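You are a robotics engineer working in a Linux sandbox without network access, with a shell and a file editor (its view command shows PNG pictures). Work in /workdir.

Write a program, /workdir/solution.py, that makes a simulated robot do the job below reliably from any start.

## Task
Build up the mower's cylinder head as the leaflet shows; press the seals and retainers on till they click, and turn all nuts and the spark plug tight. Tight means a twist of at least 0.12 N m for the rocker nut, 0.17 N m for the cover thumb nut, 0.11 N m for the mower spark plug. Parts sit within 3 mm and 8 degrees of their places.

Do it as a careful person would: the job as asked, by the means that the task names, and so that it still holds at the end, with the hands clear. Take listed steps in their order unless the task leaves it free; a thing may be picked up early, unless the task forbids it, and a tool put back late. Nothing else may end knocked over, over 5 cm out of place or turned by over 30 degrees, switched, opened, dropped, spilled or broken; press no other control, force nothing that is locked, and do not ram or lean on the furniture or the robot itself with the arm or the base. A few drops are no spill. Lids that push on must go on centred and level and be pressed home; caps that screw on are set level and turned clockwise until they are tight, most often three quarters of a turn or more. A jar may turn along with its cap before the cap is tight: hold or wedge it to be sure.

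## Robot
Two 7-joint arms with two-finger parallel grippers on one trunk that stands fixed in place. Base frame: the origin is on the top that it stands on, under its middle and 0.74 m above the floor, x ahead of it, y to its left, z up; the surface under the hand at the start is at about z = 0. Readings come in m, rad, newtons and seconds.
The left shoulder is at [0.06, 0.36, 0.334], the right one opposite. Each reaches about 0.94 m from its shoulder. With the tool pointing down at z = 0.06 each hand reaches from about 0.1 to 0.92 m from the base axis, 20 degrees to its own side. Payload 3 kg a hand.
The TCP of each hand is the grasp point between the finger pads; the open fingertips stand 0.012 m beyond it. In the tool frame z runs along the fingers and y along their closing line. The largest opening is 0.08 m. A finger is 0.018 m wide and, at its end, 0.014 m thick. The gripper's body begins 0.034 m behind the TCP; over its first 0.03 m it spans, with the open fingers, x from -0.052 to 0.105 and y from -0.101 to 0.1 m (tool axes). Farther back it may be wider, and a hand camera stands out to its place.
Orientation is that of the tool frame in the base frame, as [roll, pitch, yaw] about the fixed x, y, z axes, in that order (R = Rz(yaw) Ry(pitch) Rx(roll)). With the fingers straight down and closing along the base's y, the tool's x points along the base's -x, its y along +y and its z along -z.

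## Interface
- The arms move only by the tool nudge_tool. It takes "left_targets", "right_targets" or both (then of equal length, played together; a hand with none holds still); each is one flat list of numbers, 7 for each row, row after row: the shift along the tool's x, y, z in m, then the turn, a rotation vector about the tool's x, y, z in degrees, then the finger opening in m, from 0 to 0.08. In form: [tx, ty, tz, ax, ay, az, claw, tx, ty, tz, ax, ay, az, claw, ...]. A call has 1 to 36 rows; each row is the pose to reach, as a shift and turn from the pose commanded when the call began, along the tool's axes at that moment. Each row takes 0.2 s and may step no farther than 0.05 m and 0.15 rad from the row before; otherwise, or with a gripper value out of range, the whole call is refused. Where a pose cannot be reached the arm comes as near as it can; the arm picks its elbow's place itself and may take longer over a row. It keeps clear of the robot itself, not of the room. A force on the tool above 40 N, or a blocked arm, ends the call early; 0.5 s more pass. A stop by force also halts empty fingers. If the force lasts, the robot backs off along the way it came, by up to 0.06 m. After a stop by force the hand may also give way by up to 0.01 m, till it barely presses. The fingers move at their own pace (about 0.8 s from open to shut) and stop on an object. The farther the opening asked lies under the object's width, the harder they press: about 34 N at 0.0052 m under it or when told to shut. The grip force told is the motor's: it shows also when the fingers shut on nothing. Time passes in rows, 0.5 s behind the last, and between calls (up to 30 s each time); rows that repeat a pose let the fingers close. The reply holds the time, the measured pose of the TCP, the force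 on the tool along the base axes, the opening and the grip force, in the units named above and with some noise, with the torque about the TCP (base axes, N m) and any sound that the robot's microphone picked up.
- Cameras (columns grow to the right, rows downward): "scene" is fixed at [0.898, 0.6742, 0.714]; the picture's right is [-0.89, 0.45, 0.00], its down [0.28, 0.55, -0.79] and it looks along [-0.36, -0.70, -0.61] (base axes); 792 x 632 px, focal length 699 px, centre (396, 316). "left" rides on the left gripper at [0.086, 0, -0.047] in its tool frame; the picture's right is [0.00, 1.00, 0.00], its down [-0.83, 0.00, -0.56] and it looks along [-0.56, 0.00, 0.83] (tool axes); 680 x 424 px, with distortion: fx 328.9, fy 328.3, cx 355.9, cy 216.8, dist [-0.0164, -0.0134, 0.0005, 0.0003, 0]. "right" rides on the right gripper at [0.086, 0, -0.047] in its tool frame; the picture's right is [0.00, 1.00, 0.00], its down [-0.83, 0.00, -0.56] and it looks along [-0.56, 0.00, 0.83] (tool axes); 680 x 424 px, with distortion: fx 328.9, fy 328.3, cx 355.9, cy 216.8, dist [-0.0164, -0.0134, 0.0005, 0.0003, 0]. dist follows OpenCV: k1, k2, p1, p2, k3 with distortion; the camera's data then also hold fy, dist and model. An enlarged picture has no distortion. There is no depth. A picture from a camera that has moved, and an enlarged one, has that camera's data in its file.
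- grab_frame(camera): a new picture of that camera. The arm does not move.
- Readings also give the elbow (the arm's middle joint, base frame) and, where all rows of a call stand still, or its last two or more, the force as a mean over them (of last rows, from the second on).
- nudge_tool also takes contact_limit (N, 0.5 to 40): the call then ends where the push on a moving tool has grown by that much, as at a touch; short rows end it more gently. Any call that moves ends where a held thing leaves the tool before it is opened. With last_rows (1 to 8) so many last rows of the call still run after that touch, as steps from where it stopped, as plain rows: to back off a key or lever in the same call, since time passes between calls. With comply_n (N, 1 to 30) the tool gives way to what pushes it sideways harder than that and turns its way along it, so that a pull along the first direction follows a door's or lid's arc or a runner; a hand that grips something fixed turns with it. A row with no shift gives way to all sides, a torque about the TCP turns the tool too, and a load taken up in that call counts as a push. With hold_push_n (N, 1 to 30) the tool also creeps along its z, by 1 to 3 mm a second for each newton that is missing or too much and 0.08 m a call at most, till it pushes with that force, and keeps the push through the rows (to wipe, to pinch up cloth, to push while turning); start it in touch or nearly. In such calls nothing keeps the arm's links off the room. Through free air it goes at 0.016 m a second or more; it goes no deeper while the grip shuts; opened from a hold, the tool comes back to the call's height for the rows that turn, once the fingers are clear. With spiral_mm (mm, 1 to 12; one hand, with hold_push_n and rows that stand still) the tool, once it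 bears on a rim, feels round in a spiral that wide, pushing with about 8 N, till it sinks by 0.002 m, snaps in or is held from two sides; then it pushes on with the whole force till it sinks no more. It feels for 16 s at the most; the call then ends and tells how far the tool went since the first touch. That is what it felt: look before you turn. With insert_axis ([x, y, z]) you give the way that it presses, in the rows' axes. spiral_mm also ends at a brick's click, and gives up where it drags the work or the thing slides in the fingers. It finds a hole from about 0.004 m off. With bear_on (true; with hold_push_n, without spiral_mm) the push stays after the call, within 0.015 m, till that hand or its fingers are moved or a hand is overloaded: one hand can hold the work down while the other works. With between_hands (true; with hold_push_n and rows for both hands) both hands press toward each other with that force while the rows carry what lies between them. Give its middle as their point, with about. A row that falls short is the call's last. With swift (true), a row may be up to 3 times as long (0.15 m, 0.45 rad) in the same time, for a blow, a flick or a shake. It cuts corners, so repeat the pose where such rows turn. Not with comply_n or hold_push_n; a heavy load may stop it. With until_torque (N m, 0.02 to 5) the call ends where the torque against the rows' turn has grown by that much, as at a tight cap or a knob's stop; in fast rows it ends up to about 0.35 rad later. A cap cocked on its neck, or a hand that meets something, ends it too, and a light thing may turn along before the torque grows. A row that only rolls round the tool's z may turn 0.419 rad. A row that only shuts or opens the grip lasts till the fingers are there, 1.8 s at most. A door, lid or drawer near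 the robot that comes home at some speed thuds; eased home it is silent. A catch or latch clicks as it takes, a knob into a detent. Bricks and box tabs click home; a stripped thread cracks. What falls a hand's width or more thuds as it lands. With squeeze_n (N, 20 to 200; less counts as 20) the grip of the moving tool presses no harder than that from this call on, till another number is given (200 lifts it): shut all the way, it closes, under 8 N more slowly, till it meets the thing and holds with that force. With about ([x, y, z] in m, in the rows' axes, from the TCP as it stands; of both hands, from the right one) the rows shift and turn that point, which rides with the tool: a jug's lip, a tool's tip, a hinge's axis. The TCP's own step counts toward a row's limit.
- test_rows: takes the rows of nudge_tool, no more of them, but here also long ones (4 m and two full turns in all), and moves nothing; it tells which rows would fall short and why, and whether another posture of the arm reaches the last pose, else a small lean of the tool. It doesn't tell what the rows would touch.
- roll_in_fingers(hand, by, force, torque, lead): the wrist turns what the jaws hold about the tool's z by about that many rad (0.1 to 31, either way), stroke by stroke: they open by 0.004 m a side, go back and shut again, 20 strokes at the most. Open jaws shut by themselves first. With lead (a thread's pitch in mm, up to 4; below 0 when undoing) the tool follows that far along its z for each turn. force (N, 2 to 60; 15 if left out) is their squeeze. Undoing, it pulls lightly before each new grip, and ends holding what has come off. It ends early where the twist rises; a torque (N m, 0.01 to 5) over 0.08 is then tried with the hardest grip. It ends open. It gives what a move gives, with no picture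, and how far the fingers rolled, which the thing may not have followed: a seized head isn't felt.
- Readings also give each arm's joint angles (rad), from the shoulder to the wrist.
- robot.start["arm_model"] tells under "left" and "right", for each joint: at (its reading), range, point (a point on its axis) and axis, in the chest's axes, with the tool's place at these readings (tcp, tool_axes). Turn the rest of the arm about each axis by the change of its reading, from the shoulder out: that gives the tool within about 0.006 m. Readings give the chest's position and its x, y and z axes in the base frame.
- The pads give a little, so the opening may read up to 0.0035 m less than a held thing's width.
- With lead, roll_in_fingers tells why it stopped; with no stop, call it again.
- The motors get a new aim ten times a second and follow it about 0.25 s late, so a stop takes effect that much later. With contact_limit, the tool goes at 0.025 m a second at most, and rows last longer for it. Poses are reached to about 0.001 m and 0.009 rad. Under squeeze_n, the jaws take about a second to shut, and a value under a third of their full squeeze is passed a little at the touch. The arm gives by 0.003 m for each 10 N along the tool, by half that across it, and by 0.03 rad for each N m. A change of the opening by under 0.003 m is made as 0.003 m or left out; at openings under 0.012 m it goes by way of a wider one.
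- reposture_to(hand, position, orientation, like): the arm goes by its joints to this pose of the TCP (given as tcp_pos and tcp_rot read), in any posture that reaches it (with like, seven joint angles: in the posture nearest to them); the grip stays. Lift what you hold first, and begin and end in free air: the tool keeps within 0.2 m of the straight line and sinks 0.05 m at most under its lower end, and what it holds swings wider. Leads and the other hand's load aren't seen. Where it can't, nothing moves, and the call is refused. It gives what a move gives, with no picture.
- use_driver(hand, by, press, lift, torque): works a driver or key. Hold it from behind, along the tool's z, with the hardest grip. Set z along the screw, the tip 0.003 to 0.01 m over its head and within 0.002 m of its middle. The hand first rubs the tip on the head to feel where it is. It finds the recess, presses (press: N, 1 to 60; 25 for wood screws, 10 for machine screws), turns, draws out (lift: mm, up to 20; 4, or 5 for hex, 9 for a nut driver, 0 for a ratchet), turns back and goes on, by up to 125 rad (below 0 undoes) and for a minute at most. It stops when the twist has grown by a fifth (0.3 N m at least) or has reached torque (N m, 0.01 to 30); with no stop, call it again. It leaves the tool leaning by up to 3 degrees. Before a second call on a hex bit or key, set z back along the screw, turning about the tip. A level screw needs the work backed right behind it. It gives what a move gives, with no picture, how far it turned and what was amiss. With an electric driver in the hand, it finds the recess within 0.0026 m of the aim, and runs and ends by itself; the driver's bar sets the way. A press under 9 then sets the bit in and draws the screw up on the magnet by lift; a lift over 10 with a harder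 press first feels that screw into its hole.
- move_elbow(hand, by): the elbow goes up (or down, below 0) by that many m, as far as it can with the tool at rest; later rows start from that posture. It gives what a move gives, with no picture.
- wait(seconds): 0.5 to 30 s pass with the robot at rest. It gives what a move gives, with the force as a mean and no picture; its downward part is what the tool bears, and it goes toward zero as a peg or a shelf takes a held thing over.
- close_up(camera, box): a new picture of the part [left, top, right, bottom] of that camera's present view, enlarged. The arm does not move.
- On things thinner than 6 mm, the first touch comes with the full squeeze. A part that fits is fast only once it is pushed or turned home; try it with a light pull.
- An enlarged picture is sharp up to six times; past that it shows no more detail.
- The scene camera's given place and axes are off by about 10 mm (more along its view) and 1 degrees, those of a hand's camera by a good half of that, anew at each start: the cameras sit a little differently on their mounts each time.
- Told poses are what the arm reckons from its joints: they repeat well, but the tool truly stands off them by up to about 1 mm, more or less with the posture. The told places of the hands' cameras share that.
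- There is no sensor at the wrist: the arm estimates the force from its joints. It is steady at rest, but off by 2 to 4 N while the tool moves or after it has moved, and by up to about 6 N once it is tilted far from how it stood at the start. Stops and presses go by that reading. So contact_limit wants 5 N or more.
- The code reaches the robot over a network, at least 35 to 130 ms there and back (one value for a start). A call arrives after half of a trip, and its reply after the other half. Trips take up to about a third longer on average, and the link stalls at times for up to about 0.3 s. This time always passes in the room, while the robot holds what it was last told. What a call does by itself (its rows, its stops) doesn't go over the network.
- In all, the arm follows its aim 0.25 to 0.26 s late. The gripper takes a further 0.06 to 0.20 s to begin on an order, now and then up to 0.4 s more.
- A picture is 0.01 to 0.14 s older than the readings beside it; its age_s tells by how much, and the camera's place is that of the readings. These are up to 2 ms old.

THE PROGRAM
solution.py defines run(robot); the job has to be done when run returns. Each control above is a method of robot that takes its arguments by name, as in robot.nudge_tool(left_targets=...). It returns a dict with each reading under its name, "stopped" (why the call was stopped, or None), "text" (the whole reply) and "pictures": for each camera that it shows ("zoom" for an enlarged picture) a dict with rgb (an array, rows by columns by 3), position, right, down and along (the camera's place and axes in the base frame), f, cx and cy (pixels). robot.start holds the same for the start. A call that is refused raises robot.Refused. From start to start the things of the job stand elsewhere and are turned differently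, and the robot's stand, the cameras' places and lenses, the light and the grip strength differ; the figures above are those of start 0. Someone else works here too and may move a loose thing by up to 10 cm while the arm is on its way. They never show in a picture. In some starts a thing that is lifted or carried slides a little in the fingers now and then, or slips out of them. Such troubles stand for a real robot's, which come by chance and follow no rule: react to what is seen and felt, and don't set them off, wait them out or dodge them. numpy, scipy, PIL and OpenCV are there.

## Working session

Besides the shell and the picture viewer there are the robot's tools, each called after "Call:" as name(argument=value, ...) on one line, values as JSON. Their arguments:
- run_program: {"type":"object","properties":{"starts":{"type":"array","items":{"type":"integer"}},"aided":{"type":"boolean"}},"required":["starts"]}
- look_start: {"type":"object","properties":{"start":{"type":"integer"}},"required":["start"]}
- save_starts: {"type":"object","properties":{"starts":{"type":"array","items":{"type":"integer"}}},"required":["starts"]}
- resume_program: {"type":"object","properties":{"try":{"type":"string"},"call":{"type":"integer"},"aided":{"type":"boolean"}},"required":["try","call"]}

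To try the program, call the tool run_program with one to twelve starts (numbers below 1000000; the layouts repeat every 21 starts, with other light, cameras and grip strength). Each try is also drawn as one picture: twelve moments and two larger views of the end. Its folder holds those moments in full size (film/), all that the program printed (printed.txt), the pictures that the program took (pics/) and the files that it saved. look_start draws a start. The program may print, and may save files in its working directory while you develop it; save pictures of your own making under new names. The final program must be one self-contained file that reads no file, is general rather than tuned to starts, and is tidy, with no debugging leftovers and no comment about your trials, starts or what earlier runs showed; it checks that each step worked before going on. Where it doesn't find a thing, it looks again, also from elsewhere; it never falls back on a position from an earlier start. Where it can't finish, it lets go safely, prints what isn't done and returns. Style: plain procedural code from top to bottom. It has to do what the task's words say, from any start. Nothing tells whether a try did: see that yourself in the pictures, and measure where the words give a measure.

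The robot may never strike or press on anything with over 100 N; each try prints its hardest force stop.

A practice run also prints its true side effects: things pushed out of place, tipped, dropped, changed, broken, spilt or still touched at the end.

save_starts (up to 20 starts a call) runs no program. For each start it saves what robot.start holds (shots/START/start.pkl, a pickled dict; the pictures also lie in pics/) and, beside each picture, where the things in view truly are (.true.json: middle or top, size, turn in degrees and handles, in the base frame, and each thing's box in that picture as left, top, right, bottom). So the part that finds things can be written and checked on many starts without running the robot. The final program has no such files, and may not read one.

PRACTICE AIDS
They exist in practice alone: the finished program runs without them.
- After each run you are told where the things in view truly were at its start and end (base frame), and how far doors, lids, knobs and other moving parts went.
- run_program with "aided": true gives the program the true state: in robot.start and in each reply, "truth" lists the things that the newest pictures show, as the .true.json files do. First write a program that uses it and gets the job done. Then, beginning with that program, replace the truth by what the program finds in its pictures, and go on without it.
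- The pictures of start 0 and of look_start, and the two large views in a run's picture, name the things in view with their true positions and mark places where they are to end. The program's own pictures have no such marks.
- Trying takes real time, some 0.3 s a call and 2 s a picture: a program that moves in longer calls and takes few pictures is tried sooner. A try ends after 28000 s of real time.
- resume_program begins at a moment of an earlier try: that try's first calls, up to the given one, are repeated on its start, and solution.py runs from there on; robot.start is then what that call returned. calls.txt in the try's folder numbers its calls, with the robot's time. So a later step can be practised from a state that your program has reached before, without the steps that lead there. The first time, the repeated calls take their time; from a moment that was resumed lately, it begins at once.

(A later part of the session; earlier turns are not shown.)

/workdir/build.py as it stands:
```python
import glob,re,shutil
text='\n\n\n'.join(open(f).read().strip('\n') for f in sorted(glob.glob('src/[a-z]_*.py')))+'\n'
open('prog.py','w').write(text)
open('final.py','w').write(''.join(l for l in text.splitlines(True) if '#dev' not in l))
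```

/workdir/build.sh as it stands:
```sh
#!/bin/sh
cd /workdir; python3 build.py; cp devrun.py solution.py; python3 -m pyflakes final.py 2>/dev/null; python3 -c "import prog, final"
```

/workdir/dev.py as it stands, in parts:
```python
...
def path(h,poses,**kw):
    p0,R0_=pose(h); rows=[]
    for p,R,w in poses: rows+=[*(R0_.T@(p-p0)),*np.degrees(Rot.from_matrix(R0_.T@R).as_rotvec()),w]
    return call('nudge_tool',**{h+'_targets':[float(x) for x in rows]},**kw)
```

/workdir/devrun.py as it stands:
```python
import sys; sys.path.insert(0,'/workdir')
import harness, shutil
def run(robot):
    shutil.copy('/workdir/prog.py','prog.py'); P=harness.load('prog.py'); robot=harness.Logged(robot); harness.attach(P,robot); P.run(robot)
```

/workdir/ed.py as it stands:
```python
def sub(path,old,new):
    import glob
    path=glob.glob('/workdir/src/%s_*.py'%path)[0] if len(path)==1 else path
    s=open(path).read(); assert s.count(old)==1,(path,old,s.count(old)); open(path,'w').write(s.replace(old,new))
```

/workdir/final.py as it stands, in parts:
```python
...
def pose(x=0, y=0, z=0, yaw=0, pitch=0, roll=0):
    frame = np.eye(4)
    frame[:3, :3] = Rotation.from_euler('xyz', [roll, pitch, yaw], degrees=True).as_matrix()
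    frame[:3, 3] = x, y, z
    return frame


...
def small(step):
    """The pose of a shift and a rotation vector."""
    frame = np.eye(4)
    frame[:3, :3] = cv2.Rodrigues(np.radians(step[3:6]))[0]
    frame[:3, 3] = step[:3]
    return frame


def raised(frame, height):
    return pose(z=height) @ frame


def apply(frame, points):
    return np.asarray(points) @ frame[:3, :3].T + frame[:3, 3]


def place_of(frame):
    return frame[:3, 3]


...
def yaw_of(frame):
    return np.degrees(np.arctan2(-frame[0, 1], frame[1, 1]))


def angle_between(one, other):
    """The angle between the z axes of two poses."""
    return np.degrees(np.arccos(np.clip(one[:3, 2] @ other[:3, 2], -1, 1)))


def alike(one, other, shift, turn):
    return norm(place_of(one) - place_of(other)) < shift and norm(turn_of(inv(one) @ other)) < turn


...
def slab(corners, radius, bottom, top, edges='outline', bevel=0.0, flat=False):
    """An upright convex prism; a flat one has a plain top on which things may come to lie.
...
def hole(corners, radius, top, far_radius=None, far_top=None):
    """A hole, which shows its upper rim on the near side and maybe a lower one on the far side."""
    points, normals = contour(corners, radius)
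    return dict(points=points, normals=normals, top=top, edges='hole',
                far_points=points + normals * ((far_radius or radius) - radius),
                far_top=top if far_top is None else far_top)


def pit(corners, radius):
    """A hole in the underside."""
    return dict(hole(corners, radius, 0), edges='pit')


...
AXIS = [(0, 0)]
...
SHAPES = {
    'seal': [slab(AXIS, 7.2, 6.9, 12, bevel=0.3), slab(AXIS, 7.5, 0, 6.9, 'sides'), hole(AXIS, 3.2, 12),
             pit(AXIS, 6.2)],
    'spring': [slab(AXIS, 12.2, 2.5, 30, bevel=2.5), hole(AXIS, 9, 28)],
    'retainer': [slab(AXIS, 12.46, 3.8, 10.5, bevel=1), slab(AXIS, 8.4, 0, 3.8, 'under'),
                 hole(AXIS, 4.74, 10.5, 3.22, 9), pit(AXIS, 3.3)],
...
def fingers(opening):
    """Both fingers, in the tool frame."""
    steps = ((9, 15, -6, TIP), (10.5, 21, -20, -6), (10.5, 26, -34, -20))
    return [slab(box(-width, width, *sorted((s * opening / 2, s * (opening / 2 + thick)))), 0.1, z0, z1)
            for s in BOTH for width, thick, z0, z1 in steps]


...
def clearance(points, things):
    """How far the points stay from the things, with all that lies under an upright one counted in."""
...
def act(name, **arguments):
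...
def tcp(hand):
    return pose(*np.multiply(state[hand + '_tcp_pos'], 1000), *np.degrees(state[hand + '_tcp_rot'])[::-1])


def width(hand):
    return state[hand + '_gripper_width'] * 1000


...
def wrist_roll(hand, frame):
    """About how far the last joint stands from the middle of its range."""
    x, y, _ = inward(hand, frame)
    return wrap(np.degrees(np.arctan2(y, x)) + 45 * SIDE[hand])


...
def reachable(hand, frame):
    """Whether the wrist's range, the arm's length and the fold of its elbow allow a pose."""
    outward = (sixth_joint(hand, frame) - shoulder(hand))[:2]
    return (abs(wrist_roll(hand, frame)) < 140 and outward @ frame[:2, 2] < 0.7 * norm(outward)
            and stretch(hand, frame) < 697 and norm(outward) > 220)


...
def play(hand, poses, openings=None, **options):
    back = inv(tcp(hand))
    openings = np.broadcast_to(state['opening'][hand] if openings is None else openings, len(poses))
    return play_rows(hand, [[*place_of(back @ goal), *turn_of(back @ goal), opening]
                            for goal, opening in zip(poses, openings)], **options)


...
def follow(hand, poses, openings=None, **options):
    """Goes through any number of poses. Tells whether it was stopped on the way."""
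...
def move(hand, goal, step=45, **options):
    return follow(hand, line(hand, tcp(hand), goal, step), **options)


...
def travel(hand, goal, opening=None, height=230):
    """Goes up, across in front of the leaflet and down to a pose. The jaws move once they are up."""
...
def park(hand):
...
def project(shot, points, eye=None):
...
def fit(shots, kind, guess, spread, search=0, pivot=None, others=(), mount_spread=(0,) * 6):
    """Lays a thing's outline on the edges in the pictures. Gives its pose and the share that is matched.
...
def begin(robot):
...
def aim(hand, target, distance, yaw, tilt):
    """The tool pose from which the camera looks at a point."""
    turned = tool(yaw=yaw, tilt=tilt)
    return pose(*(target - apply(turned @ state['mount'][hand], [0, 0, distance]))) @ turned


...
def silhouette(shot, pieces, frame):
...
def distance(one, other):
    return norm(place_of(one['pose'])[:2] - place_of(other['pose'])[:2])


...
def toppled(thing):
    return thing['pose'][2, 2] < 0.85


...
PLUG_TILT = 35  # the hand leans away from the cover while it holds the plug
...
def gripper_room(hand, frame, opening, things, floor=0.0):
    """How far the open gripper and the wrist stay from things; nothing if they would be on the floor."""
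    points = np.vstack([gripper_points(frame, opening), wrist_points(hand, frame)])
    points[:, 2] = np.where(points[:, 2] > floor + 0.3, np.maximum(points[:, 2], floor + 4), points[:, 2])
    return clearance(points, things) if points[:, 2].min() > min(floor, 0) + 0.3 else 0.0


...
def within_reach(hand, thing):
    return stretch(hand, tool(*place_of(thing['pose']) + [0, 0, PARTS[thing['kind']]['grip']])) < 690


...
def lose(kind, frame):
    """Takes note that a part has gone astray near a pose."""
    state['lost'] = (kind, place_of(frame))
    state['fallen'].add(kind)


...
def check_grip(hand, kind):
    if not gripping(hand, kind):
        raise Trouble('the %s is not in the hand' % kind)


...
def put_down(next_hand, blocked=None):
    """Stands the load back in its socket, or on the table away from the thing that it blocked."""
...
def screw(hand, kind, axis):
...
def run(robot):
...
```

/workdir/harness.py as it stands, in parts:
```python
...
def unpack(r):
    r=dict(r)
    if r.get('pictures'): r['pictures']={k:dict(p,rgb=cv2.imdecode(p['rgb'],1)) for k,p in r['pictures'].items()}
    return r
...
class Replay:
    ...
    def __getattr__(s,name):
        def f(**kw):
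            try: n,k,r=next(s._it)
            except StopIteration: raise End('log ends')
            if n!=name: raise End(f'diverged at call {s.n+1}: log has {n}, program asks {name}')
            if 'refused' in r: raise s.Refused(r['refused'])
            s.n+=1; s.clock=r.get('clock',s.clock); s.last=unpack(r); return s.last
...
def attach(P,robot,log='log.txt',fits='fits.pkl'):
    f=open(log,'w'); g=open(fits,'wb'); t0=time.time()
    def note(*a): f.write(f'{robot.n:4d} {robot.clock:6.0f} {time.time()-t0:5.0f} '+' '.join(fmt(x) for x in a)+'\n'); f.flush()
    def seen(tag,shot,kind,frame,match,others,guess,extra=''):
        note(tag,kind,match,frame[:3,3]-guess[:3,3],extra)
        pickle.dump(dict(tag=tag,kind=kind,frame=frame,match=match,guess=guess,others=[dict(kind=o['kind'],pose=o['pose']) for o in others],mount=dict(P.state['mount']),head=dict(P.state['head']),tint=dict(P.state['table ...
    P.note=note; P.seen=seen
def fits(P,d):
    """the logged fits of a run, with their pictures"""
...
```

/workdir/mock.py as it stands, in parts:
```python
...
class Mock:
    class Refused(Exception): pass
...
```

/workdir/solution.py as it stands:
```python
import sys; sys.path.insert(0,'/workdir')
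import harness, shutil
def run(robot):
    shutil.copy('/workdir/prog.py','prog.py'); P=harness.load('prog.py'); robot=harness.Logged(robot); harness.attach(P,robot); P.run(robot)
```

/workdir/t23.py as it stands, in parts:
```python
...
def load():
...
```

```bash
cd /workdir; cat > /tmp/e1.py <<'E'
import sys; sys.path.insert(0,'/workdir')
from ed import sub
sub('a','''state = {}


class Trouble(Exception):
    """A step did not work."""
''','''# What the program knows. Besides the latest readings of both arms it holds:
#   head, mount    the head's pose and the camera's place on the hand, as measured for each arm
#   things, fixed  what lies loose on the table, and what stays there; each with its kind and pose
#   fitted         the parts that are done
#   sockets, homes the rack's sockets that are filled, and the one that each kind was last taken from
#   load           the part in a hand
#   lost, fallen   a part to look for, and the kinds of which one may have toppled
#   offered        whether the part of this step may be on the head
#   clicked        whether a click was heard in this step
state = {}


class Trouble(Exception):
    """A step did not work."""


SETBACKS = (Trouble, ValueError, IndexError, cv2.error)  # the latter come of pictures that make no sense
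''')
sub('a',"""    'rocker nut': [slab(AXIS, 8.6, 3.5, 15, 'top'), slab(AXIS, 6.8, 0, 3.5, 'under'), hole(AXIS, 3.2, 15), pit(AXIS, 3.2)],
""","""    'rocker nut': [slab(AXIS, 8.6, 3.5, 15, 'top'), slab(AXIS, 6.8, 0, 3.5, 'under'), hole(AXIS, 3.2, 15),
                   pit(AXIS, 3.2)],
""")
sub('c',"""        slope = sum(cv2.Sobel(shot['smooth'], cv2.CV_32F, *axis) * unit for axis, unit in (((1, 0), 1), ((0, 1), 1j))) / 8
        power = (np.abs(slope) ** 2).sum(2)
        shot['grain'] = float(np.sqrt(np.median(power)))
        shot['field'] = ((slope ** 2).sum(2) / (power + np.sqrt(power) * 5 + (2 * shot['grain'] + 0.7) ** 2)).astype(np.complex64)
""","""        across, down = (cv2.Sobel(shot['smooth'], cv2.CV_32F, *axis) / 8 for axis in ((1, 0), (0, 1)))
        slope = across + 1j * down
        power = (np.abs(slope) ** 2).sum(2)
        shot['grain'] = float(np.sqrt(np.median(power)))
        damping = np.sqrt(power) * 5 + (2 * shot['grain'] + 0.7) ** 2
        shot['field'] = ((slope ** 2).sum(2) / (power + damping)).astype(np.complex64)
""")
sub('c',"""                moved = project(shot, apply(pivot @ small(probe) @ body, points), shot['tool'] @ mount @ small(probe[6:]))
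""","""                eye = shot['tool'] @ mount @ small(probe[6:])
                moved = project(shot, apply(pivot @ small(probe) @ body, points), eye)
""")
sub('c',"""            step = np.linalg.solve(weighted @ slopes + np.eye(len(free)), weighted @ misses - change[free] / spread[free])
""","""            pull = weighted @ misses - change[free] / spread[free]
            step = np.linalg.solve(weighted @ slopes + np.eye(len(free)), pull)
""")
sub('d',"""    blockers = [(fingers(shot['opening']), shot['tool'])] + [(SHAPES[t['kind']], t['pose']) for t in things if t is not itself]
""","""    blockers = [(fingers(shot['opening']), shot['tool'])]
    blockers += [(SHAPES[thing['kind']], thing['pose']) for thing in things if thing is not itself]
""")
sub('d',"""    frame, match = fit([shot], 'leaflet', frame, (5, 5, 0, 0, 2, 2), pivot=pose(*place_of(frame), yaw_of(frame)))
    note('leaflet', frame[:3, 3], yaw_of(frame), match)  #dev
""","""    frame = fit([shot], 'leaflet', frame, (5, 5, 0, 0, 2, 2), pivot=pose(*place_of(frame), yaw_of(frame)))[0]
    note('leaflet', frame[:3, 3], yaw_of(frame), fit([shot], 'leaflet', frame, (0.1, 0, 0, 0, 0, 0))[1])  #dev
""")
sub('f',"""    tilts = {'pushrod': (0, 10, 20, 30, 40), 'cover': (0, 8, 16, 24), 'plug': (PLUG_TILT, PLUG_TILT + 8)}.get(kind, (0,))
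""","""    tilts = TILTS.get(kind, (0,))
""")
sub('f',"""PLUG_TILT = 35  # the hand leans away from the cover while it holds the plug
""","""PLUG_TILT = 35  # the hand leans away from the cover while it holds the plug
TILTS = {'pushrod': (0, 10, 20, 30, 40), 'cover': (0, 8, 16, 24), 'plug': (PLUG_TILT, PLUG_TILT + 8)}
""")
sub('f',"""    frame, match = max(fits, key=lambda entry: entry[1] + 0.06 * (entry is fits[0]) - 0.003 * angle_between(entry[0], guess))
""","""    frame, match = max(fits, key=lambda entry: (entry[1] + 0.06 * (entry is fits[0])
                                                - 0.003 * angle_between(entry[0], guess)))
""")
sub('f',"""            if (blocked and distance(thing, blocked) < distance(here, blocked) + 45 or not within_reach(next_hand, thing)
                    or clearance(apply(thing['pose'], body), things) < (30 if toppled(thing) else 25)):
""","""            if (blocked and distance(thing, blocked) < distance(here, blocked) + 45
                    or not within_reach(next_hand, thing)
                    or clearance(apply(thing['pose'], body), things) < (30 if toppled(thing) else 25)):
""")
sub('f',"""    rooms = [(gripper_room(hand, pose(*foot, yaw) @ inv(held), state['load']['width'] + 13, things), pose(*foot, yaw))
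             for yaw in range(0, 360, 15) if reachable(hand, pose(*foot, yaw) @ inv(held))]
    return max(((min(gap, 12) - abs(wrist_roll(hand, frame @ inv(held))) / 30, frame) for gap, frame in rooms if gap > 1.5),
               key=lambda entry: entry[0], default=(0, None))[1]
""","""    best, most = None, -np.inf
    for yaw in range(0, 360, 15):
        goal = pose(*foot, yaw) @ inv(held)
        gap = gripper_room(hand, goal, state['load']['width'] + 13, things) if reachable(hand, goal) else 0
        merit = min(gap, 12) - abs(wrist_roll(hand, goal)) / 30
        if gap > 1.5 and merit > most:
            best, most = pose(*foot, yaw), merit
    return best
""")
sub('b','''    """Goes through any number of poses. Tells whether it was stopped on the way."""''','''    """Goes through any number of poses. Tells why it was stopped on the way, if it was."""''')
sub('b',"""        if play(hand, poses[:count], openings[:count], **options)['stopped']:
            return True
        poses, openings = poses[count:], openings[count:]
    return False
""","""        stopped = play(hand, poses[:count], openings[:count], **options)['stopped']
        if stopped:
            return stopped
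        poses, openings = poses[count:], openings[count:]
    return None
""")
sub('b',"""    if follow(hand, poses, openings) or not alike(tcp(hand), goal, 6, 4):
        raise Trouble('the %s arm did not get to its place' % hand)
""","""    stopped = follow(hand, poses, openings)
    if stopped:
        raise Trouble(stopped.split(';')[0])
    if not alike(tcp(hand), goal, 6, 4):
        raise Trouble('the %s arm did not get to its place' % hand)
""")
sub('g',"""        if turn or norm(place_of(tcp(hand)) - target) > 150:
            travel(hand, aim(hand, target, 270 if kind in ('gasket', 'cover') else 220, turn, 15), 40, 250)
        else:
            move(hand, raised(tcp(hand), 55))
""","""        if turn or norm(place_of(tcp(hand)) - target) > 150:
            try:
                travel(hand, aim(hand, target, 270 if kind in ('gasket', 'cover') else 220, turn, 15), 40, 250)
            except Trouble:
                continue
        else:
            move(hand, raised(tcp(hand), 55))
""")
sub('g',"""            put_down(hand)
        except Trouble:
""","""            put_down(hand)
        except SETBACKS:
""")
sub('g',"""        except Trouble as trouble:
            print('%s: %s' % (kind, trouble))
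""","""        except SETBACKS as trouble:
            print('Setback with the %s: %s.' % (kind, trouble))
            note('CRASH', __import__('traceback').format_exc().replace('\\n', '|')) if not isinstance(trouble, Trouble) else 0  #dev
""")
sub('g',"""def run(robot):
    begin(robot)
""",'''def run(robot):
    """Does the steps of the leaflet one by one, and leaves both hands empty and clear."""
    begin(robot)
''')
sub('g',"""    except Trouble as trouble:
        print('Stopped: %s.' % trouble)
""","""    except SETBACKS as trouble:
        print('Stopped: %s.' % trouble)
        note('STOPPED', __import__('traceback').format_exc().replace('\\n', '|'))  #dev
""")
sub('g',"""        except Trouble as trouble:
            print('The %s hand""","""        except SETBACKS as trouble:
            print('The %s hand""")
sub('g',"""def screw(hand, kind, axis):
""",'''def screw(hand, kind, axis):
    """Turns a nut or the plug, which the hand has set on its thread, until it is tight."""
''')
sub('b',"""def act(name, **arguments):
""",'''def act(name, **arguments):
    """Calls the robot and keeps its readings."""
''')
sub('b',"""def play(hand, poses, openings=None, **options):
""",'''def play(hand, poses, openings=None, **options):
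    """Runs one row for each pose."""
''')
sub('b',"""def park(hand):
""",'''def park(hand):
    """Takes a hand up and out to its own side."""
''')
sub('c',"""def project(shot, points, eye=None):
""",'''def project(shot, points, eye=None):
    """The pixels at which a picture shows points."""
''')
sub('d',"""def silhouette(shot, pieces, frame):
""",'''def silhouette(shot, pieces, frame):
    """The pixels that some slabs of a thing cover."""
''')
E
python3 /tmp/e1.py && ./build.sh && awk 'length>120{print FILENAME": "FNR": "length}' final.py; cat mock.py | head -60
```

```text
"""dry run without vision: kinematic mock, truth layouts"""
import harness,pickle,json,glob,sys,numpy as np,time,traceback
from numpy.linalg import inv,norm
from scipy.spatial.transform import Rotation as Rot
def layout(P,s):
    T={}
    for f in glob.glob(f'shots/{s}/pics/*.true.json'):
        for t in json.load(open(f))['things']: T[(t['name'],*t['centre'][:2])]=t
    return list(T.values())
class Mock:
    class Refused(Exception): pass
    def __init__(s,P,start): s.P=P; s.start=start; s.n=0; s.clock=0; s.T={h:P.pose(*np.multiply(start[h+'_tcp_pos'],1000),*np.degrees(start[h+'_tcp_rot'])[::-1]) for h in P.HANDS}; s.w={h:80 for h in P.HANDS}; s.kind=None; s.low=[]
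    def truth(s,*a): return ''
    spin=truth
    def reply(s,**k):
        r=dict(stopped=None,heard='snap' if s.kind in('seal','retainer') and round(s.asked*1000) in (9,12) else None); r.update(k)
        for h in s.T: r.update({h+'_tcp_pos':s.T[h][:3,3]/1000,h+'_tcp_rot':Rot.from_matrix(s.T[h][:3,:3]).as_euler('xyz'),h+'_gripper_width':s.w[h]/1000,h+'_ft_force':[0,0,0],h+'_moment':[0,0,.2*(s.asked==0)],h+'_grasp_force':0})
        return r
    asked=1
    def wait(s,seconds): s.clock+=seconds; return s.reply()
    def nudge_tool(s,**k):
        P=s.P; s.n+=1; stop=None
        for h in P.HANDS:
            if h+'_targets' not in k: continue
            R=np.reshape(k[h+'_targets'],(-1,7)); assert len(R)<=36,len(R); T0=s.T[h]; last=np.eye(4); s.clock+=.6+.2*len(R)
            for r in R:
                M=P.small([*r[:3]*1000,*r[3:6]]); d=inv(last)@M; a=P.turn_of(d); last=M
                assert norm(d[:3,3])<=50 and norm(a)<=(24.006 if norm(a[:2])<1e-6 else 8.59),(d[:3,3],a); assert 0<=r[6]<=.08
                s.T[h]=T0@M; s.asked=r[6]; s.w[h]=r[6]*1000 or P.PARTS[s.kind]['width']
                if abs(P.wrist_roll(h,s.T[h]))>166: s.low.append(('roll',s.kind,round(P.wrist_roll(h,s.T[h]))))
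                if P.stretch(h,s.T[h])>703 or P.stretch(h,s.T[h])<222: s.low.append(('stretch',s.kind,round(P.stretch(h,s.T[h]))))
                if h in P.state['head'] and s.T[h][2,3]<300:
                    O=[o for o in P.obstacles(h) if not(o['kind']==s.kind and norm(o['pose'][:2,3]-s.T[h][:2,3])<70) and o['kind']!='board']
                    g=P.clearance(P.apply(s.T[h],np.vstack([P.skin(P.fingers(s.w[h]),8),P.PALM[::3]])),O) if s.check else 9
                    if s.check and P.clearance(P.wrist_points(h,s.T[h]),O)<3: s.low.append(('WRIST',s.kind,tuple((s.T[h][:3,3]/10).round()*10)))
                    if g<.5: s.low.append(('hit',s.kind,tuple((s.T[h][:3,3]/10).round()*10)))
            if 'until_torque' in k: stop='torque'
            if len(R)==3 and abs(np.linalg.norm(R[0][:3])-.004)<1e-6: s.T[h]=T0
            if s.kind=='plug' and s.T[h][2,3]<82 and s.asked==0 and s.T[h][0,3]>500: s.w[h]=20.5+s.n%3
        return s.reply(stopped=stop)
def go(s,verbose=False,check=False):
    P=harness.load(); S=P.state; start=pickle.load(open(f'shots/{s}/start.pkl','rb')); m=Mock(P,start); m.check=check; ev=[]
    P.note=lambda *a: (print(m.n,round(m.clock),*[harness.fmt(x) for x in a]) if verbose else None, ev.append(a) if a[0] in('make room','put down','TROUBLE') else 0, setattr(m,'kind',a[1]) if a[0] in('make room','plan') else 0); P.seen=lambda *a:0
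    K={v:k for k,v in harness.NAMES.items()}; L=layout(P,s)
    def survey():
        g=[t for t in L if t['name']=='cork gasket'][0]; hy=HEADY[s]
        for h in P.HANDS: S['head'][h]=P.pose(415,hy,85)
        S['fixed'].append(dict(kind='leaflet',pose=P.pose(290,-50,0,0,63)))
        for t in L:
            k=K.get(t['name']); c=np.array(t['centre'])*1000
            if k in P.LOOKS:
                f=P.pose(c[0],c[1],P.LOOKS[k][1],t['yaw']-(0 if k=='rocker' else 90)); th=dict(kind=k,pose=f,sure=.9); S['things']+=[th]+P.belongings(th)
        R=sorted([np.array(t['centre'])*1000 for t in L if t['name']=='pushrod'],key=lambda c:c[1]); d=(R[1]-R[0])/norm(R[1]-R[0]); c=R[0]+49.5*d
        th=dict(kind='rack',pose=P.pose(c[0],c[1],0,np.degrees(np.arctan2(-d[0],d[1]))),sure=.9); S['things']+=[th]+P.belongings(th)
        S['things'].append(dict(kind='thumb nut',pose=P.pose(600,hy-110,0),sure=.9))
    P.survey=survey; P.scan=lambda s:0; P.picture=lambda h,p=None:dict(tool=P.tcp(h),hand=h); P.fit=lambda shots,kind,g,*a,**k:(g,.9); P.in_view=lambda *a:True; P.painted=lambda *a:1; P.raise_elbow=lambda h:0
    P.look_again=lambda h,t:(t.update(shot=0,spread=0),t)[1]
    if 'w' in sys.argv[1]: P.WRIST=P.WRIST[:1]*0
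    m.grab_frame=lambda camera:m.reply()
    t=time.process_time(); P.run(m); print(s,'calls',m.n,'clock',round(m.clock),'cpu',round(time.process_time()-t),[' '.join(harness.fmt(x) for x in e[1:3]) for e in ev],[(a,b,*np.ravel(c).astype(int).tolist()) for a,b,c in sorted(set(m.low)) if not(a=='hit' and abs(c[1]-HEADY[s])<95 and c[2]>100)][:8])
```

```bash
cd /workdir; python3 - <<'E'
from ed import sub
sub('g',"""    if state['load'] and state['load']['hand'] == hand:
        try:
            state['load']['width'] = max(width(hand), 5)
            check_grip(hand, state['load']['kind'])
            put_down(hand)
""","""    load = state['load']
    if load and load['hand'] == hand:
        try:
            load['width'] = max(width(hand), 5)
            check_grip(hand, load['kind'])
            put_down(hand)
""")
sub('g',"""            lose(state['load']['kind'], tcp(hand))
""","""            lose(load['kind'], tcp(hand))
""")
E
./build.sh; cat > replay.py <<'E'
import sys,harness,time,numpy as np,importlib
d=sys.argv[1]; P=harness.load(sys.argv[2] if len(sys.argv)>2 else 'final.py')
class R(harness.Replay):
    worst=0
    def __getattr__(s,name):
        def f(**kw):
            while True:
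                try: n,k,r=next(s._it)
                except StopIteration: raise harness.End('log ends')
                if not(n=='grab_frame' and k.get('camera')=='scene' and kw.get('camera')!='scene'): break
                s.n+=1
            if n!=name: raise harness.End(f'diverged at call {s.n+1}: log has {n}, program asks {name}')
            for key in k:
                if key.endswith('targets'):
                    if key not in kw or len(kw[key])!=len(k[key]): raise harness.End(f'rows differ at {s.n+1}')
                    s.worst=max(s.worst,np.abs(np.subtract(kw[key],k[key])).max())
            if 'refused' in r: raise s.Refused(r['refused'])
            s.n+=1; s.last=harness.unpack(r); return s.last
        return f
r=R('runs/'+d); t=time.process_time()
if hasattr(P,'note') or 'prog' in (sys.argv[2:] or [''])[0]: harness.attach(P,r,'/tmp/log_%s.txt'%d,'/tmp/fits_%s.pkl'%d)
try: P.run(r)
except harness.End as e: print(e)
print(d,'calls',r.n,'worst',r.worst,'cpu',round(time.process_time()-t))
E
(OMP_NUM_THREADS=1 python3 replay.py 028_start85 > r1.txt 2>&1 & OMP_NUM_THREADS=1 python3 replay.py 028_start18 > r2.txt 2>&1; wait); cat r1.txt r2.txt
```

```text
Setback with the rocker nut: stopped in row 7 (left hand): the held thing left the tool.
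Setback with the gasket: stopped in row 4 (right hand): the held thing left the tool.
Setback with the thumb nut: stopped in row 4 (right hand): the held thing left the tool.
The cylinder head is built up.
028_start85 calls 728 worst 0 cpu 59
Setback with the gasket: the gasket is not in the hand.
The cylinder head is built up.
028_start18 calls 666 worst 0.0006101688147629042 cpu 64
```

Call:
run_program(starts=[35,40,31,33,23,24,36,21], aided=true)

```text
start 35: the program ran to its end; ended at 1327 s after 616 calls; force stops 0; side effects: none; picture: runs/029_start35/film.png
truly, at the start (base frame, m): valve spring middle [0.567, 0.215, 0.015], turned 110.0 degrees; pushrod middle [0.335, 0.296, 0.055], turned 95.0 degrees; rocker arm middle [0.562, 0.309, 0.01], turned 80.0 degrees; valve spring middle [0.535, 0.152, 0.015], turned 104.0 degrees; pushrod middle [0.331, 0.338, 0.055], turned 95.0 degrees; rocker arm middle [0.607, 0.426, 0.01], turned 78.0 degrees; guide plate middle [0.576, 0.027, 0.01], turned 70.0 degrees; cork gasket middle [0.423, -0.271, 0.018], turned 103.0 degrees; rocker cover middle [0.598, -0.275, 0.049], turned 101.0 degrees; stem seal middle [0.573, 0.112, 0.006], turned 80.0 degrees; spring retainer middle [0.621, 0.162, 0.005], turned 70.0 degrees; rocker nut middle [0.507, 0.353, 0.008], turned 68.0 degrees; cover thumb nut middle [0.5, -0.137, 0.016], turned 91.0 degrees; stem seal middle [0.613, 0.237, 0.006], turned 65.0 degrees; spring retainer middle [0.398, 0.161, 0.005], turned 113.0 degrees; rocker nut middle [0.424, 0.439, 0.008], turned 58.0 degrees
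truly, at the end (base frame, m): cork gasket middle [0.415, 0.039, 0.087], turned -90.0 degrees; rocker cover middle [0.416, 0.041, 0.137], turned 90.0 degrees; cover thumb nut middle [0.415, 0.12, 0.109], turned 65.0 degrees; mower spark plug middle [0.509, 0.04, 0.084], turned 161.0 degrees; drilled block middle [0.329, 0.348, 0.018], turned 95.0 degrees; ribbed board middle [0.423, -0.271, 0.008], turned 103.0 degrees
The cylinder head is built up.

start 40: the program ran to its end; ended at 1429 s after 718 calls; force stops 0; side effects: none; picture: runs/029_start40/film.png
truly, at the start (base frame, m): valve spring middle [0.443, 0.062, 0.015], turned 118.0 degrees; pushrod middle [0.389, 0.133, 0.055], turned 80.0 degrees; rocker arm middle [0.584, 0.234, 0.01], turned 84.0 degrees; valve spring middle [0.567, 0.07, 0.015], turned 59.0 degrees; pushrod middle [0.396, 0.175, 0.055], turned 80.0 degrees; rocker arm middle [0.484, 0.356, 0.01], turned 126.0 degrees; guide plate middle [0.636, -0.005, 0.01], turned 90.0 degrees; cork gasket middle [0.399, -0.247, 0.018], turned 96.0 degrees; rocker cover middle [0.591, -0.368, 0.049], turned 86.0 degrees; stem seal middle [0.623, 0.057, 0.006], turned 91.0 degrees; spring retainer middle [0.482, 0.107, 0.005], turned 83.0 degrees; rocker nut middle [0.521, 0.255, 0.008], turned 100.0 degrees; cover thumb nut middle [0.506, -0.222, 0.016], turned 83.0 degrees; stem seal middle [0.59, 0.166, 0.006], turned 104.0 degrees; spring retainer middle [0.541, 0.159, 0.005], turned 72.0 degrees; rocker nut middle [0.541, 0.298, 0.008], turned 80.0 degrees
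truly, at the end (base frame, m): cork gasket middle [0.415, -0.061, 0.087], turned 90.0 degrees; rocker cover middle [0.415, -0.059, 0.137], turned 90.0 degrees; cover thumb nut middle [0.415, -0.14, 0.109], turned 45.0 degrees; cover thumb nut middle [0.415, 0.02, 0.109], turned 120.0 degrees; mower spark plug middle [0.509, -0.06, 0.084], turned 170.0 degrees; ribbed board middle [0.399, -0.247, 0.008], turned 96.0 degrees; drilled block middle [0.397, 0.184, 0.018], turned 81.0 degrees
Setback with the spring: the spring is no longer where it was.
Setback with the gasket: the gasket is not in the hand.
Setback with the cover: the cover is not in the hand.
The cylinder head is built up.

start 31: the program ran to its end; ended at 1235 s after 625 calls; force stops 1, the hardest at 40 N; side effects: none; picture: runs/029_start31/film.png
truly, at the start (base frame, m): valve spring middle [0.583, 0.216, 0.015], turned 97.0 degrees; pushrod middle [0.277, 0.328, 0.055], turned 86.0 degrees; rocker arm middle [0.632, 0.337, 0.01], turned 76.0 degrees; valve spring middle [0.6, 0.165, 0.015], turned 124.0 degrees; pushrod middle [0.28, 0.37, 0.055], turned 86.0 degrees; rocker arm middle [0.569, 0.424, 0.01], turned 117.0 degrees; guide plate middle [0.612, 0.02, 0.01], turned 59.0 degrees; cork gasket middle [0.411, -0.295, 0.018], turned 83.0 degrees; rocker cover middle [0.574, -0.328, 0.049], turned 80.0 degrees; stem seal middle [0.643, 0.139, 0.006], turned 93.0 degrees; spring retainer middle [0.424, 0.26, 0.005], turned 116.0 degrees; rocker nut middle [0.504, 0.348, 0.008], turned 94.0 degrees; cover thumb nut middle [0.656, -0.082, 0.016], turned 115.0 degrees; stem seal middle [0.648, 0.293, 0.006], turned 88.0 degrees; spring retainer middle [0.418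, 0.176, 0.005], turned 67.0 degrees; rocker nut middle [0.486, 0.414, 0.008], turned 72.0 degrees
truly, at the end (base frame, m): cork gasket middle [0.415, 0.039, 0.087], turned 90.0 degrees; rocker cover middle [0.415, 0.041, 0.137], turned 90.0 degrees; cover thumb nut middle [0.415, 0.12, 0.109], turned 92.0 degrees; mower spark plug middle [0.509, 0.04, 0.084], turned 130.0 degrees; ribbed board middle [0.411, -0.295, 0.008], turned 83.0 degrees; drilled block middle [0.28, 0.379, 0.018], turned 86.0 degrees
The cylinder head is built up.

start 33: the program ran to its end; ended at 1226 s after 626 calls; force stops 0; side effects: none; picture: runs/029_start33/film.png
truly, at the start (base frame, m): valve spring middle [0.556, 0.05, 0.015], turned 67.0 degrees; pushrod middle [0.318, 0.258, 0.055], turned 57.0 degrees; rocker arm middle [0.633, 0.243, 0.01], turned 87.0 degrees; valve spring middle [0.441, 0.167, 0.015], turned 66.0 degrees; pushrod middle [0.341, 0.293, 0.055], turned 57.0 degrees; rocker arm middle [0.541, 0.354, 0.01], turned 76.0 degrees; guide plate middle [0.627, -0.045, 0.01], turned 79.0 degrees; cork gasket middle [0.402, -0.364, 0.018], turned 96.0 degrees; rocker cover middle [0.573, -0.371, 0.049], turned 79.0 degrees; stem seal middle [0.573, 0.103, 0.006], turned 56.0 degrees; spring retainer middle [0.393, 0.094, 0.005], turned 86.0 degrees; rocker nut middle [0.552, 0.169, 0.008], turned 93.0 degrees; cover thumb nut middle [0.568, -0.128, 0.016], turned 101.0 degrees; stem seal middle [0.662, 0.148, 0.006], turned 115.0 degrees; spring retainer middle [0.505, 0.125, 0.005], turned 96.0 degrees; rocker nut middle [0.501, 0.253, 0.008], turned 88.0 degrees
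truly, at the end (base frame, m): cork gasket middle [0.415, -0.061, 0.087], turned 90.0 degrees; rocker cover middle [0.416, -0.059, 0.137], turned 90.0 degrees; cover thumb nut middle [0.415, -0.14, 0.109], turned 42.0 degrees; mower spark plug middle [0.509, -0.06, 0.084], turned 131.0 degrees; ribbed board middle [0.402, -0.364, 0.008], turned 96.0 degrees; drilled block middle [0.346, 0.301, 0.018], turned 56.0 degrees
Setback with the seal: the seal is no longer where it was.
The cylinder head is built up.

start 23: the program ran to its end; ended at 1317 s after 664 calls; force stops 1, the hardest at 40 N; side effects: none; picture: runs/029_start23/film.png
truly, at the start (base frame, m): valve spring middle [0.556, 0.104, 0.015], turned 85.0 degrees; pushrod middle [0.232, 0.25, 0.055], turned 65.0 degrees; rocker arm middle [0.642, 0.314, 0.01], turned 90.0 degrees; valve spring middle [0.45, 0.162, 0.015], turned 82.0 degrees; pushrod middle [0.25, 0.289, 0.055], turned 65.0 degrees; rocker arm middle [0.548, 0.332, 0.01], turned 80.0 degrees; guide plate middle [0.639, 0.048, 0.01], turned 111.0 degrees; cork gasket middle [0.422, -0.308, 0.018], turned 100.0 degrees; rocker cover middle [0.597, -0.269, 0.049], turned 104.0 degrees; stem seal middle [0.641, 0.181, 0.006], turned 99.0 degrees; spring retainer middle [0.496, 0.154, 0.005], turned 126.0 degrees; rocker nut middle [0.342, 0.274, 0.008], turned 108.0 degrees; cover thumb nut middle [0.618, -0.03, 0.016], turned 109.0 degrees; stem seal middle [0.546, 0.182, 0.006], turned 92.0 degrees; spring retainer middle [0.535, 0.274, 0.005], turned 67.0 degrees; rocker nut middle [0.514, 0.378, 0.008], turned 51.0 degrees
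truly, at the end (base frame, m): cork gasket middle [0.415, 0.039, 0.087], turned -90.0 degrees; rocker cover middle [0.416, 0.041, 0.137], turned 90.0 degrees; cover thumb nut middle [0.415, 0.12, 0.109], turned 73.0 degrees; cover thumb nut middle [0.415, -0.04, 0.109], turned 23.0 degrees; mower spark plug middle [0.509, 0.04, 0.084], turned 120.0 degrees; ribbed board middle [0.422, -0.308, 0.008], turned 100.0 degrees; drilled block middle [0.253, 0.297, 0.018], turned 65.0 degrees
The cylinder head is built up.

start 24: the program ran to its end; ended at 1341 s after 687 calls; force stops 1, the hardest at 40 N; side effects: none; picture: runs/029_start24/film.png
truly, at the start (base frame, m): valve spring middle [0.454, 0.292, 0.015], turned 81.0 degrees; pushrod middle [0.364, 0.28, 0.055], turned 81.0 degrees; rocker arm middle [0.566, 0.309, 0.01], turned 105.0 degrees; valve spring middle [0.582, 0.257, 0.015], turned 104.0 degrees; pushrod middle [0.371, 0.321, 0.055], turned 81.0 degrees; rocker arm middle [0.457, 0.456, 0.01], turned 115.0 degrees; guide plate middle [0.575, 0.051, 0.01], turned 114.0 degrees; cork gasket middle [0.41, -0.27, 0.018], turned 90.0 degrees; rocker cover middle [0.585, -0.26, 0.049], turned 115.0 degrees; stem seal middle [0.563, 0.123, 0.006], turned 118.0 degrees; spring retainer middle [0.638, 0.146, 0.005], turned 72.0 degrees; rocker nut middle [0.449, 0.234, 0.008], turned 91.0 degrees; cover thumb nut middle [0.548, -0.067, 0.016], turned 62.0 degrees; stem seal middle [0.496, 0.156, 0.006], turned 57.0 degrees; spring retainer middle [0.519, 0.213, 0.005], turned 61.0 degrees; rocker nut middle [0.516, 0.378, 0.008], turned 87.0 degrees
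truly, at the end (base frame, m): cork gasket middle [0.415, 0.04, 0.087], turned 90.0 degrees; rocker cover middle [0.416, 0.041, 0.137], turned 90.0 degrees; cover thumb nut middle [0.415, 0.12, 0.109], turned 24.0 degrees; cover thumb nut middle [0.415, -0.04, 0.109], turned 77.0 degrees; mower spark plug middle [0.509, 0.04, 0.084], turned 150.0 degrees; drilled block middle [0.371, 0.33, 0.018], turned 81.0 degrees; ribbed board middle [0.411, -0.271, 0.008], turned 90.0 degrees
Setback with the gasket: stopped in row 7 (right hand): the held thing left the tool.
Setback with the gasket: the fingers did not close on the gasket.
The cylinder head is built up.

start 36: the program ran to its end; ended at 1445 s after 748 calls; force stops 3, the hardest at 40 N; side effects: none; picture: runs/029_start36/film.png
truly, at the start (base frame, m): valve spring middle [0.518, 0.257, 0.015], turned 110.0 degrees; pushrod middle [0.315, 0.389, 0.055], turned 117.0 degrees; rocker arm middle [0.601, 0.416, 0.01], turned 98.0 degrees; valve spring middle [0.549, 0.315, 0.015], turned 87.0 degrees; pushrod middle [0.296, 0.426, 0.055], turned 117.0 degrees; rocker arm middle [0.563, 0.542, 0.01], turned 115.0 degrees; guide plate middle [0.61, 0.228, 0.01], turned 105.0 degrees; cork gasket middle [0.41, -0.17, 0.018], turned 90.0 degrees; rocker cover middle [0.579, -0.212, 0.049], turned 72.0 degrees; stem seal middle [0.586, 0.32, 0.006], turned 99.0 degrees; spring retainer middle [0.414, 0.3, 0.005], turned 102.0 degrees; rocker nut middle [0.581, 0.362, 0.008], turned 115.0 degrees; cover thumb nut middle [0.596, 0.104, 0.016], turned 67.0 degrees; stem seal middle [0.534, 0.422, 0.006], turned 72.0 degrees; spring retainer middle [0.51, 0.372, 0.005], turned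 62.0 degrees; rocker nut middle [0.437, 0.532, 0.008], turned 127.0 degrees
truly, at the end (base frame, m): cork gasket middle [0.414, 0.14, 0.087], turned 90.0 degrees; rocker cover middle [0.415, 0.141, 0.137], turned 90.0 degrees; cover thumb nut middle [0.415, 0.22, 0.109], turned 30.0 degrees; cover thumb nut middle [0.415, 0.06, 0.109], turned 38.0 degrees; mower spark plug middle [0.509, 0.14, 0.084], turned 161.0 degrees; drilled block middle [0.291, 0.434, 0.018], turned 117.0 degrees; ribbed board middle [0.41, -0.17, 0.008], turned 90.0 degrees
Setback with the spring: the spring is no longer where it was.
Setback with the rocker nut: the rocker nut is not in the hand.
Setback with the rocker nut: the rocker nut is not in the hand.
Setback with the gasket: something is in the way of the gasket.
The cylinder head is built up.

start 21: the program ran to its end; ended at 1259 s after 632 calls; force stops 0; side effects: none; picture: runs/029_start21/film.png
truly, at the start (base frame, m): valve spring middle [0.571, 0.022, 0.015], turned 83.0 degrees; pushrod middle [0.403, 0.284, 0.055], turned 108.0 degrees; rocker arm middle [0.619, 0.23, 0.01], turned 62.0 degrees; valve spring middle [0.453, 0.072, 0.015], turned 70.0 degrees; pushrod middle [0.39, 0.324, 0.055], turned 108.0 degrees; rocker arm middle [0.621, 0.295, 0.01], turned 77.0 degrees; guide plate middle [0.642, -0.02, 0.01], turned 99.0 degrees; cork gasket middle [0.311, -0.337, 0.018], turned 101.0 degrees; rocker cover middle [0.598, -0.407, 0.049], turned 104.0 degrees; stem seal middle [0.66, 0.133, 0.006], turned 95.0 degrees; spring retainer middle [0.377, 0.154, 0.005], turned 66.0 degrees; rocker nut middle [0.365, 0.206, 0.008], turned 77.0 degrees; cover thumb nut middle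 [0.66, -0.236, 0.016], turned 109.0 degrees; stem seal middle [0.671, 0.066, 0.006], turned 78.0 degrees; spring retainer middle [0.515, 0.083, 0.005], turned 119.0 degrees; rocker nut middle [0.482, 0.182, 0.008], turned 67.0 degrees
truly, at the end (base frame, m): cork gasket middle [0.415, -0.06, 0.087], turned 90.0 degrees; rocker cover middle [0.415, -0.059, 0.137], turned 90.0 degrees; cover thumb nut middle [0.415, -0.14, 0.109], turned 73.0 degrees; mower spark plug middle [0.509, -0.06, 0.084], turned 170.0 degrees; drilled block middle [0.387, 0.333, 0.018], turned 108.0 degrees; ribbed board middle [0.311, -0.337, 0.008], turned 101.0 degrees
Setback with the rocker nut: the fingers did not close on the rocker nut.
The cylinder head is built up.
```

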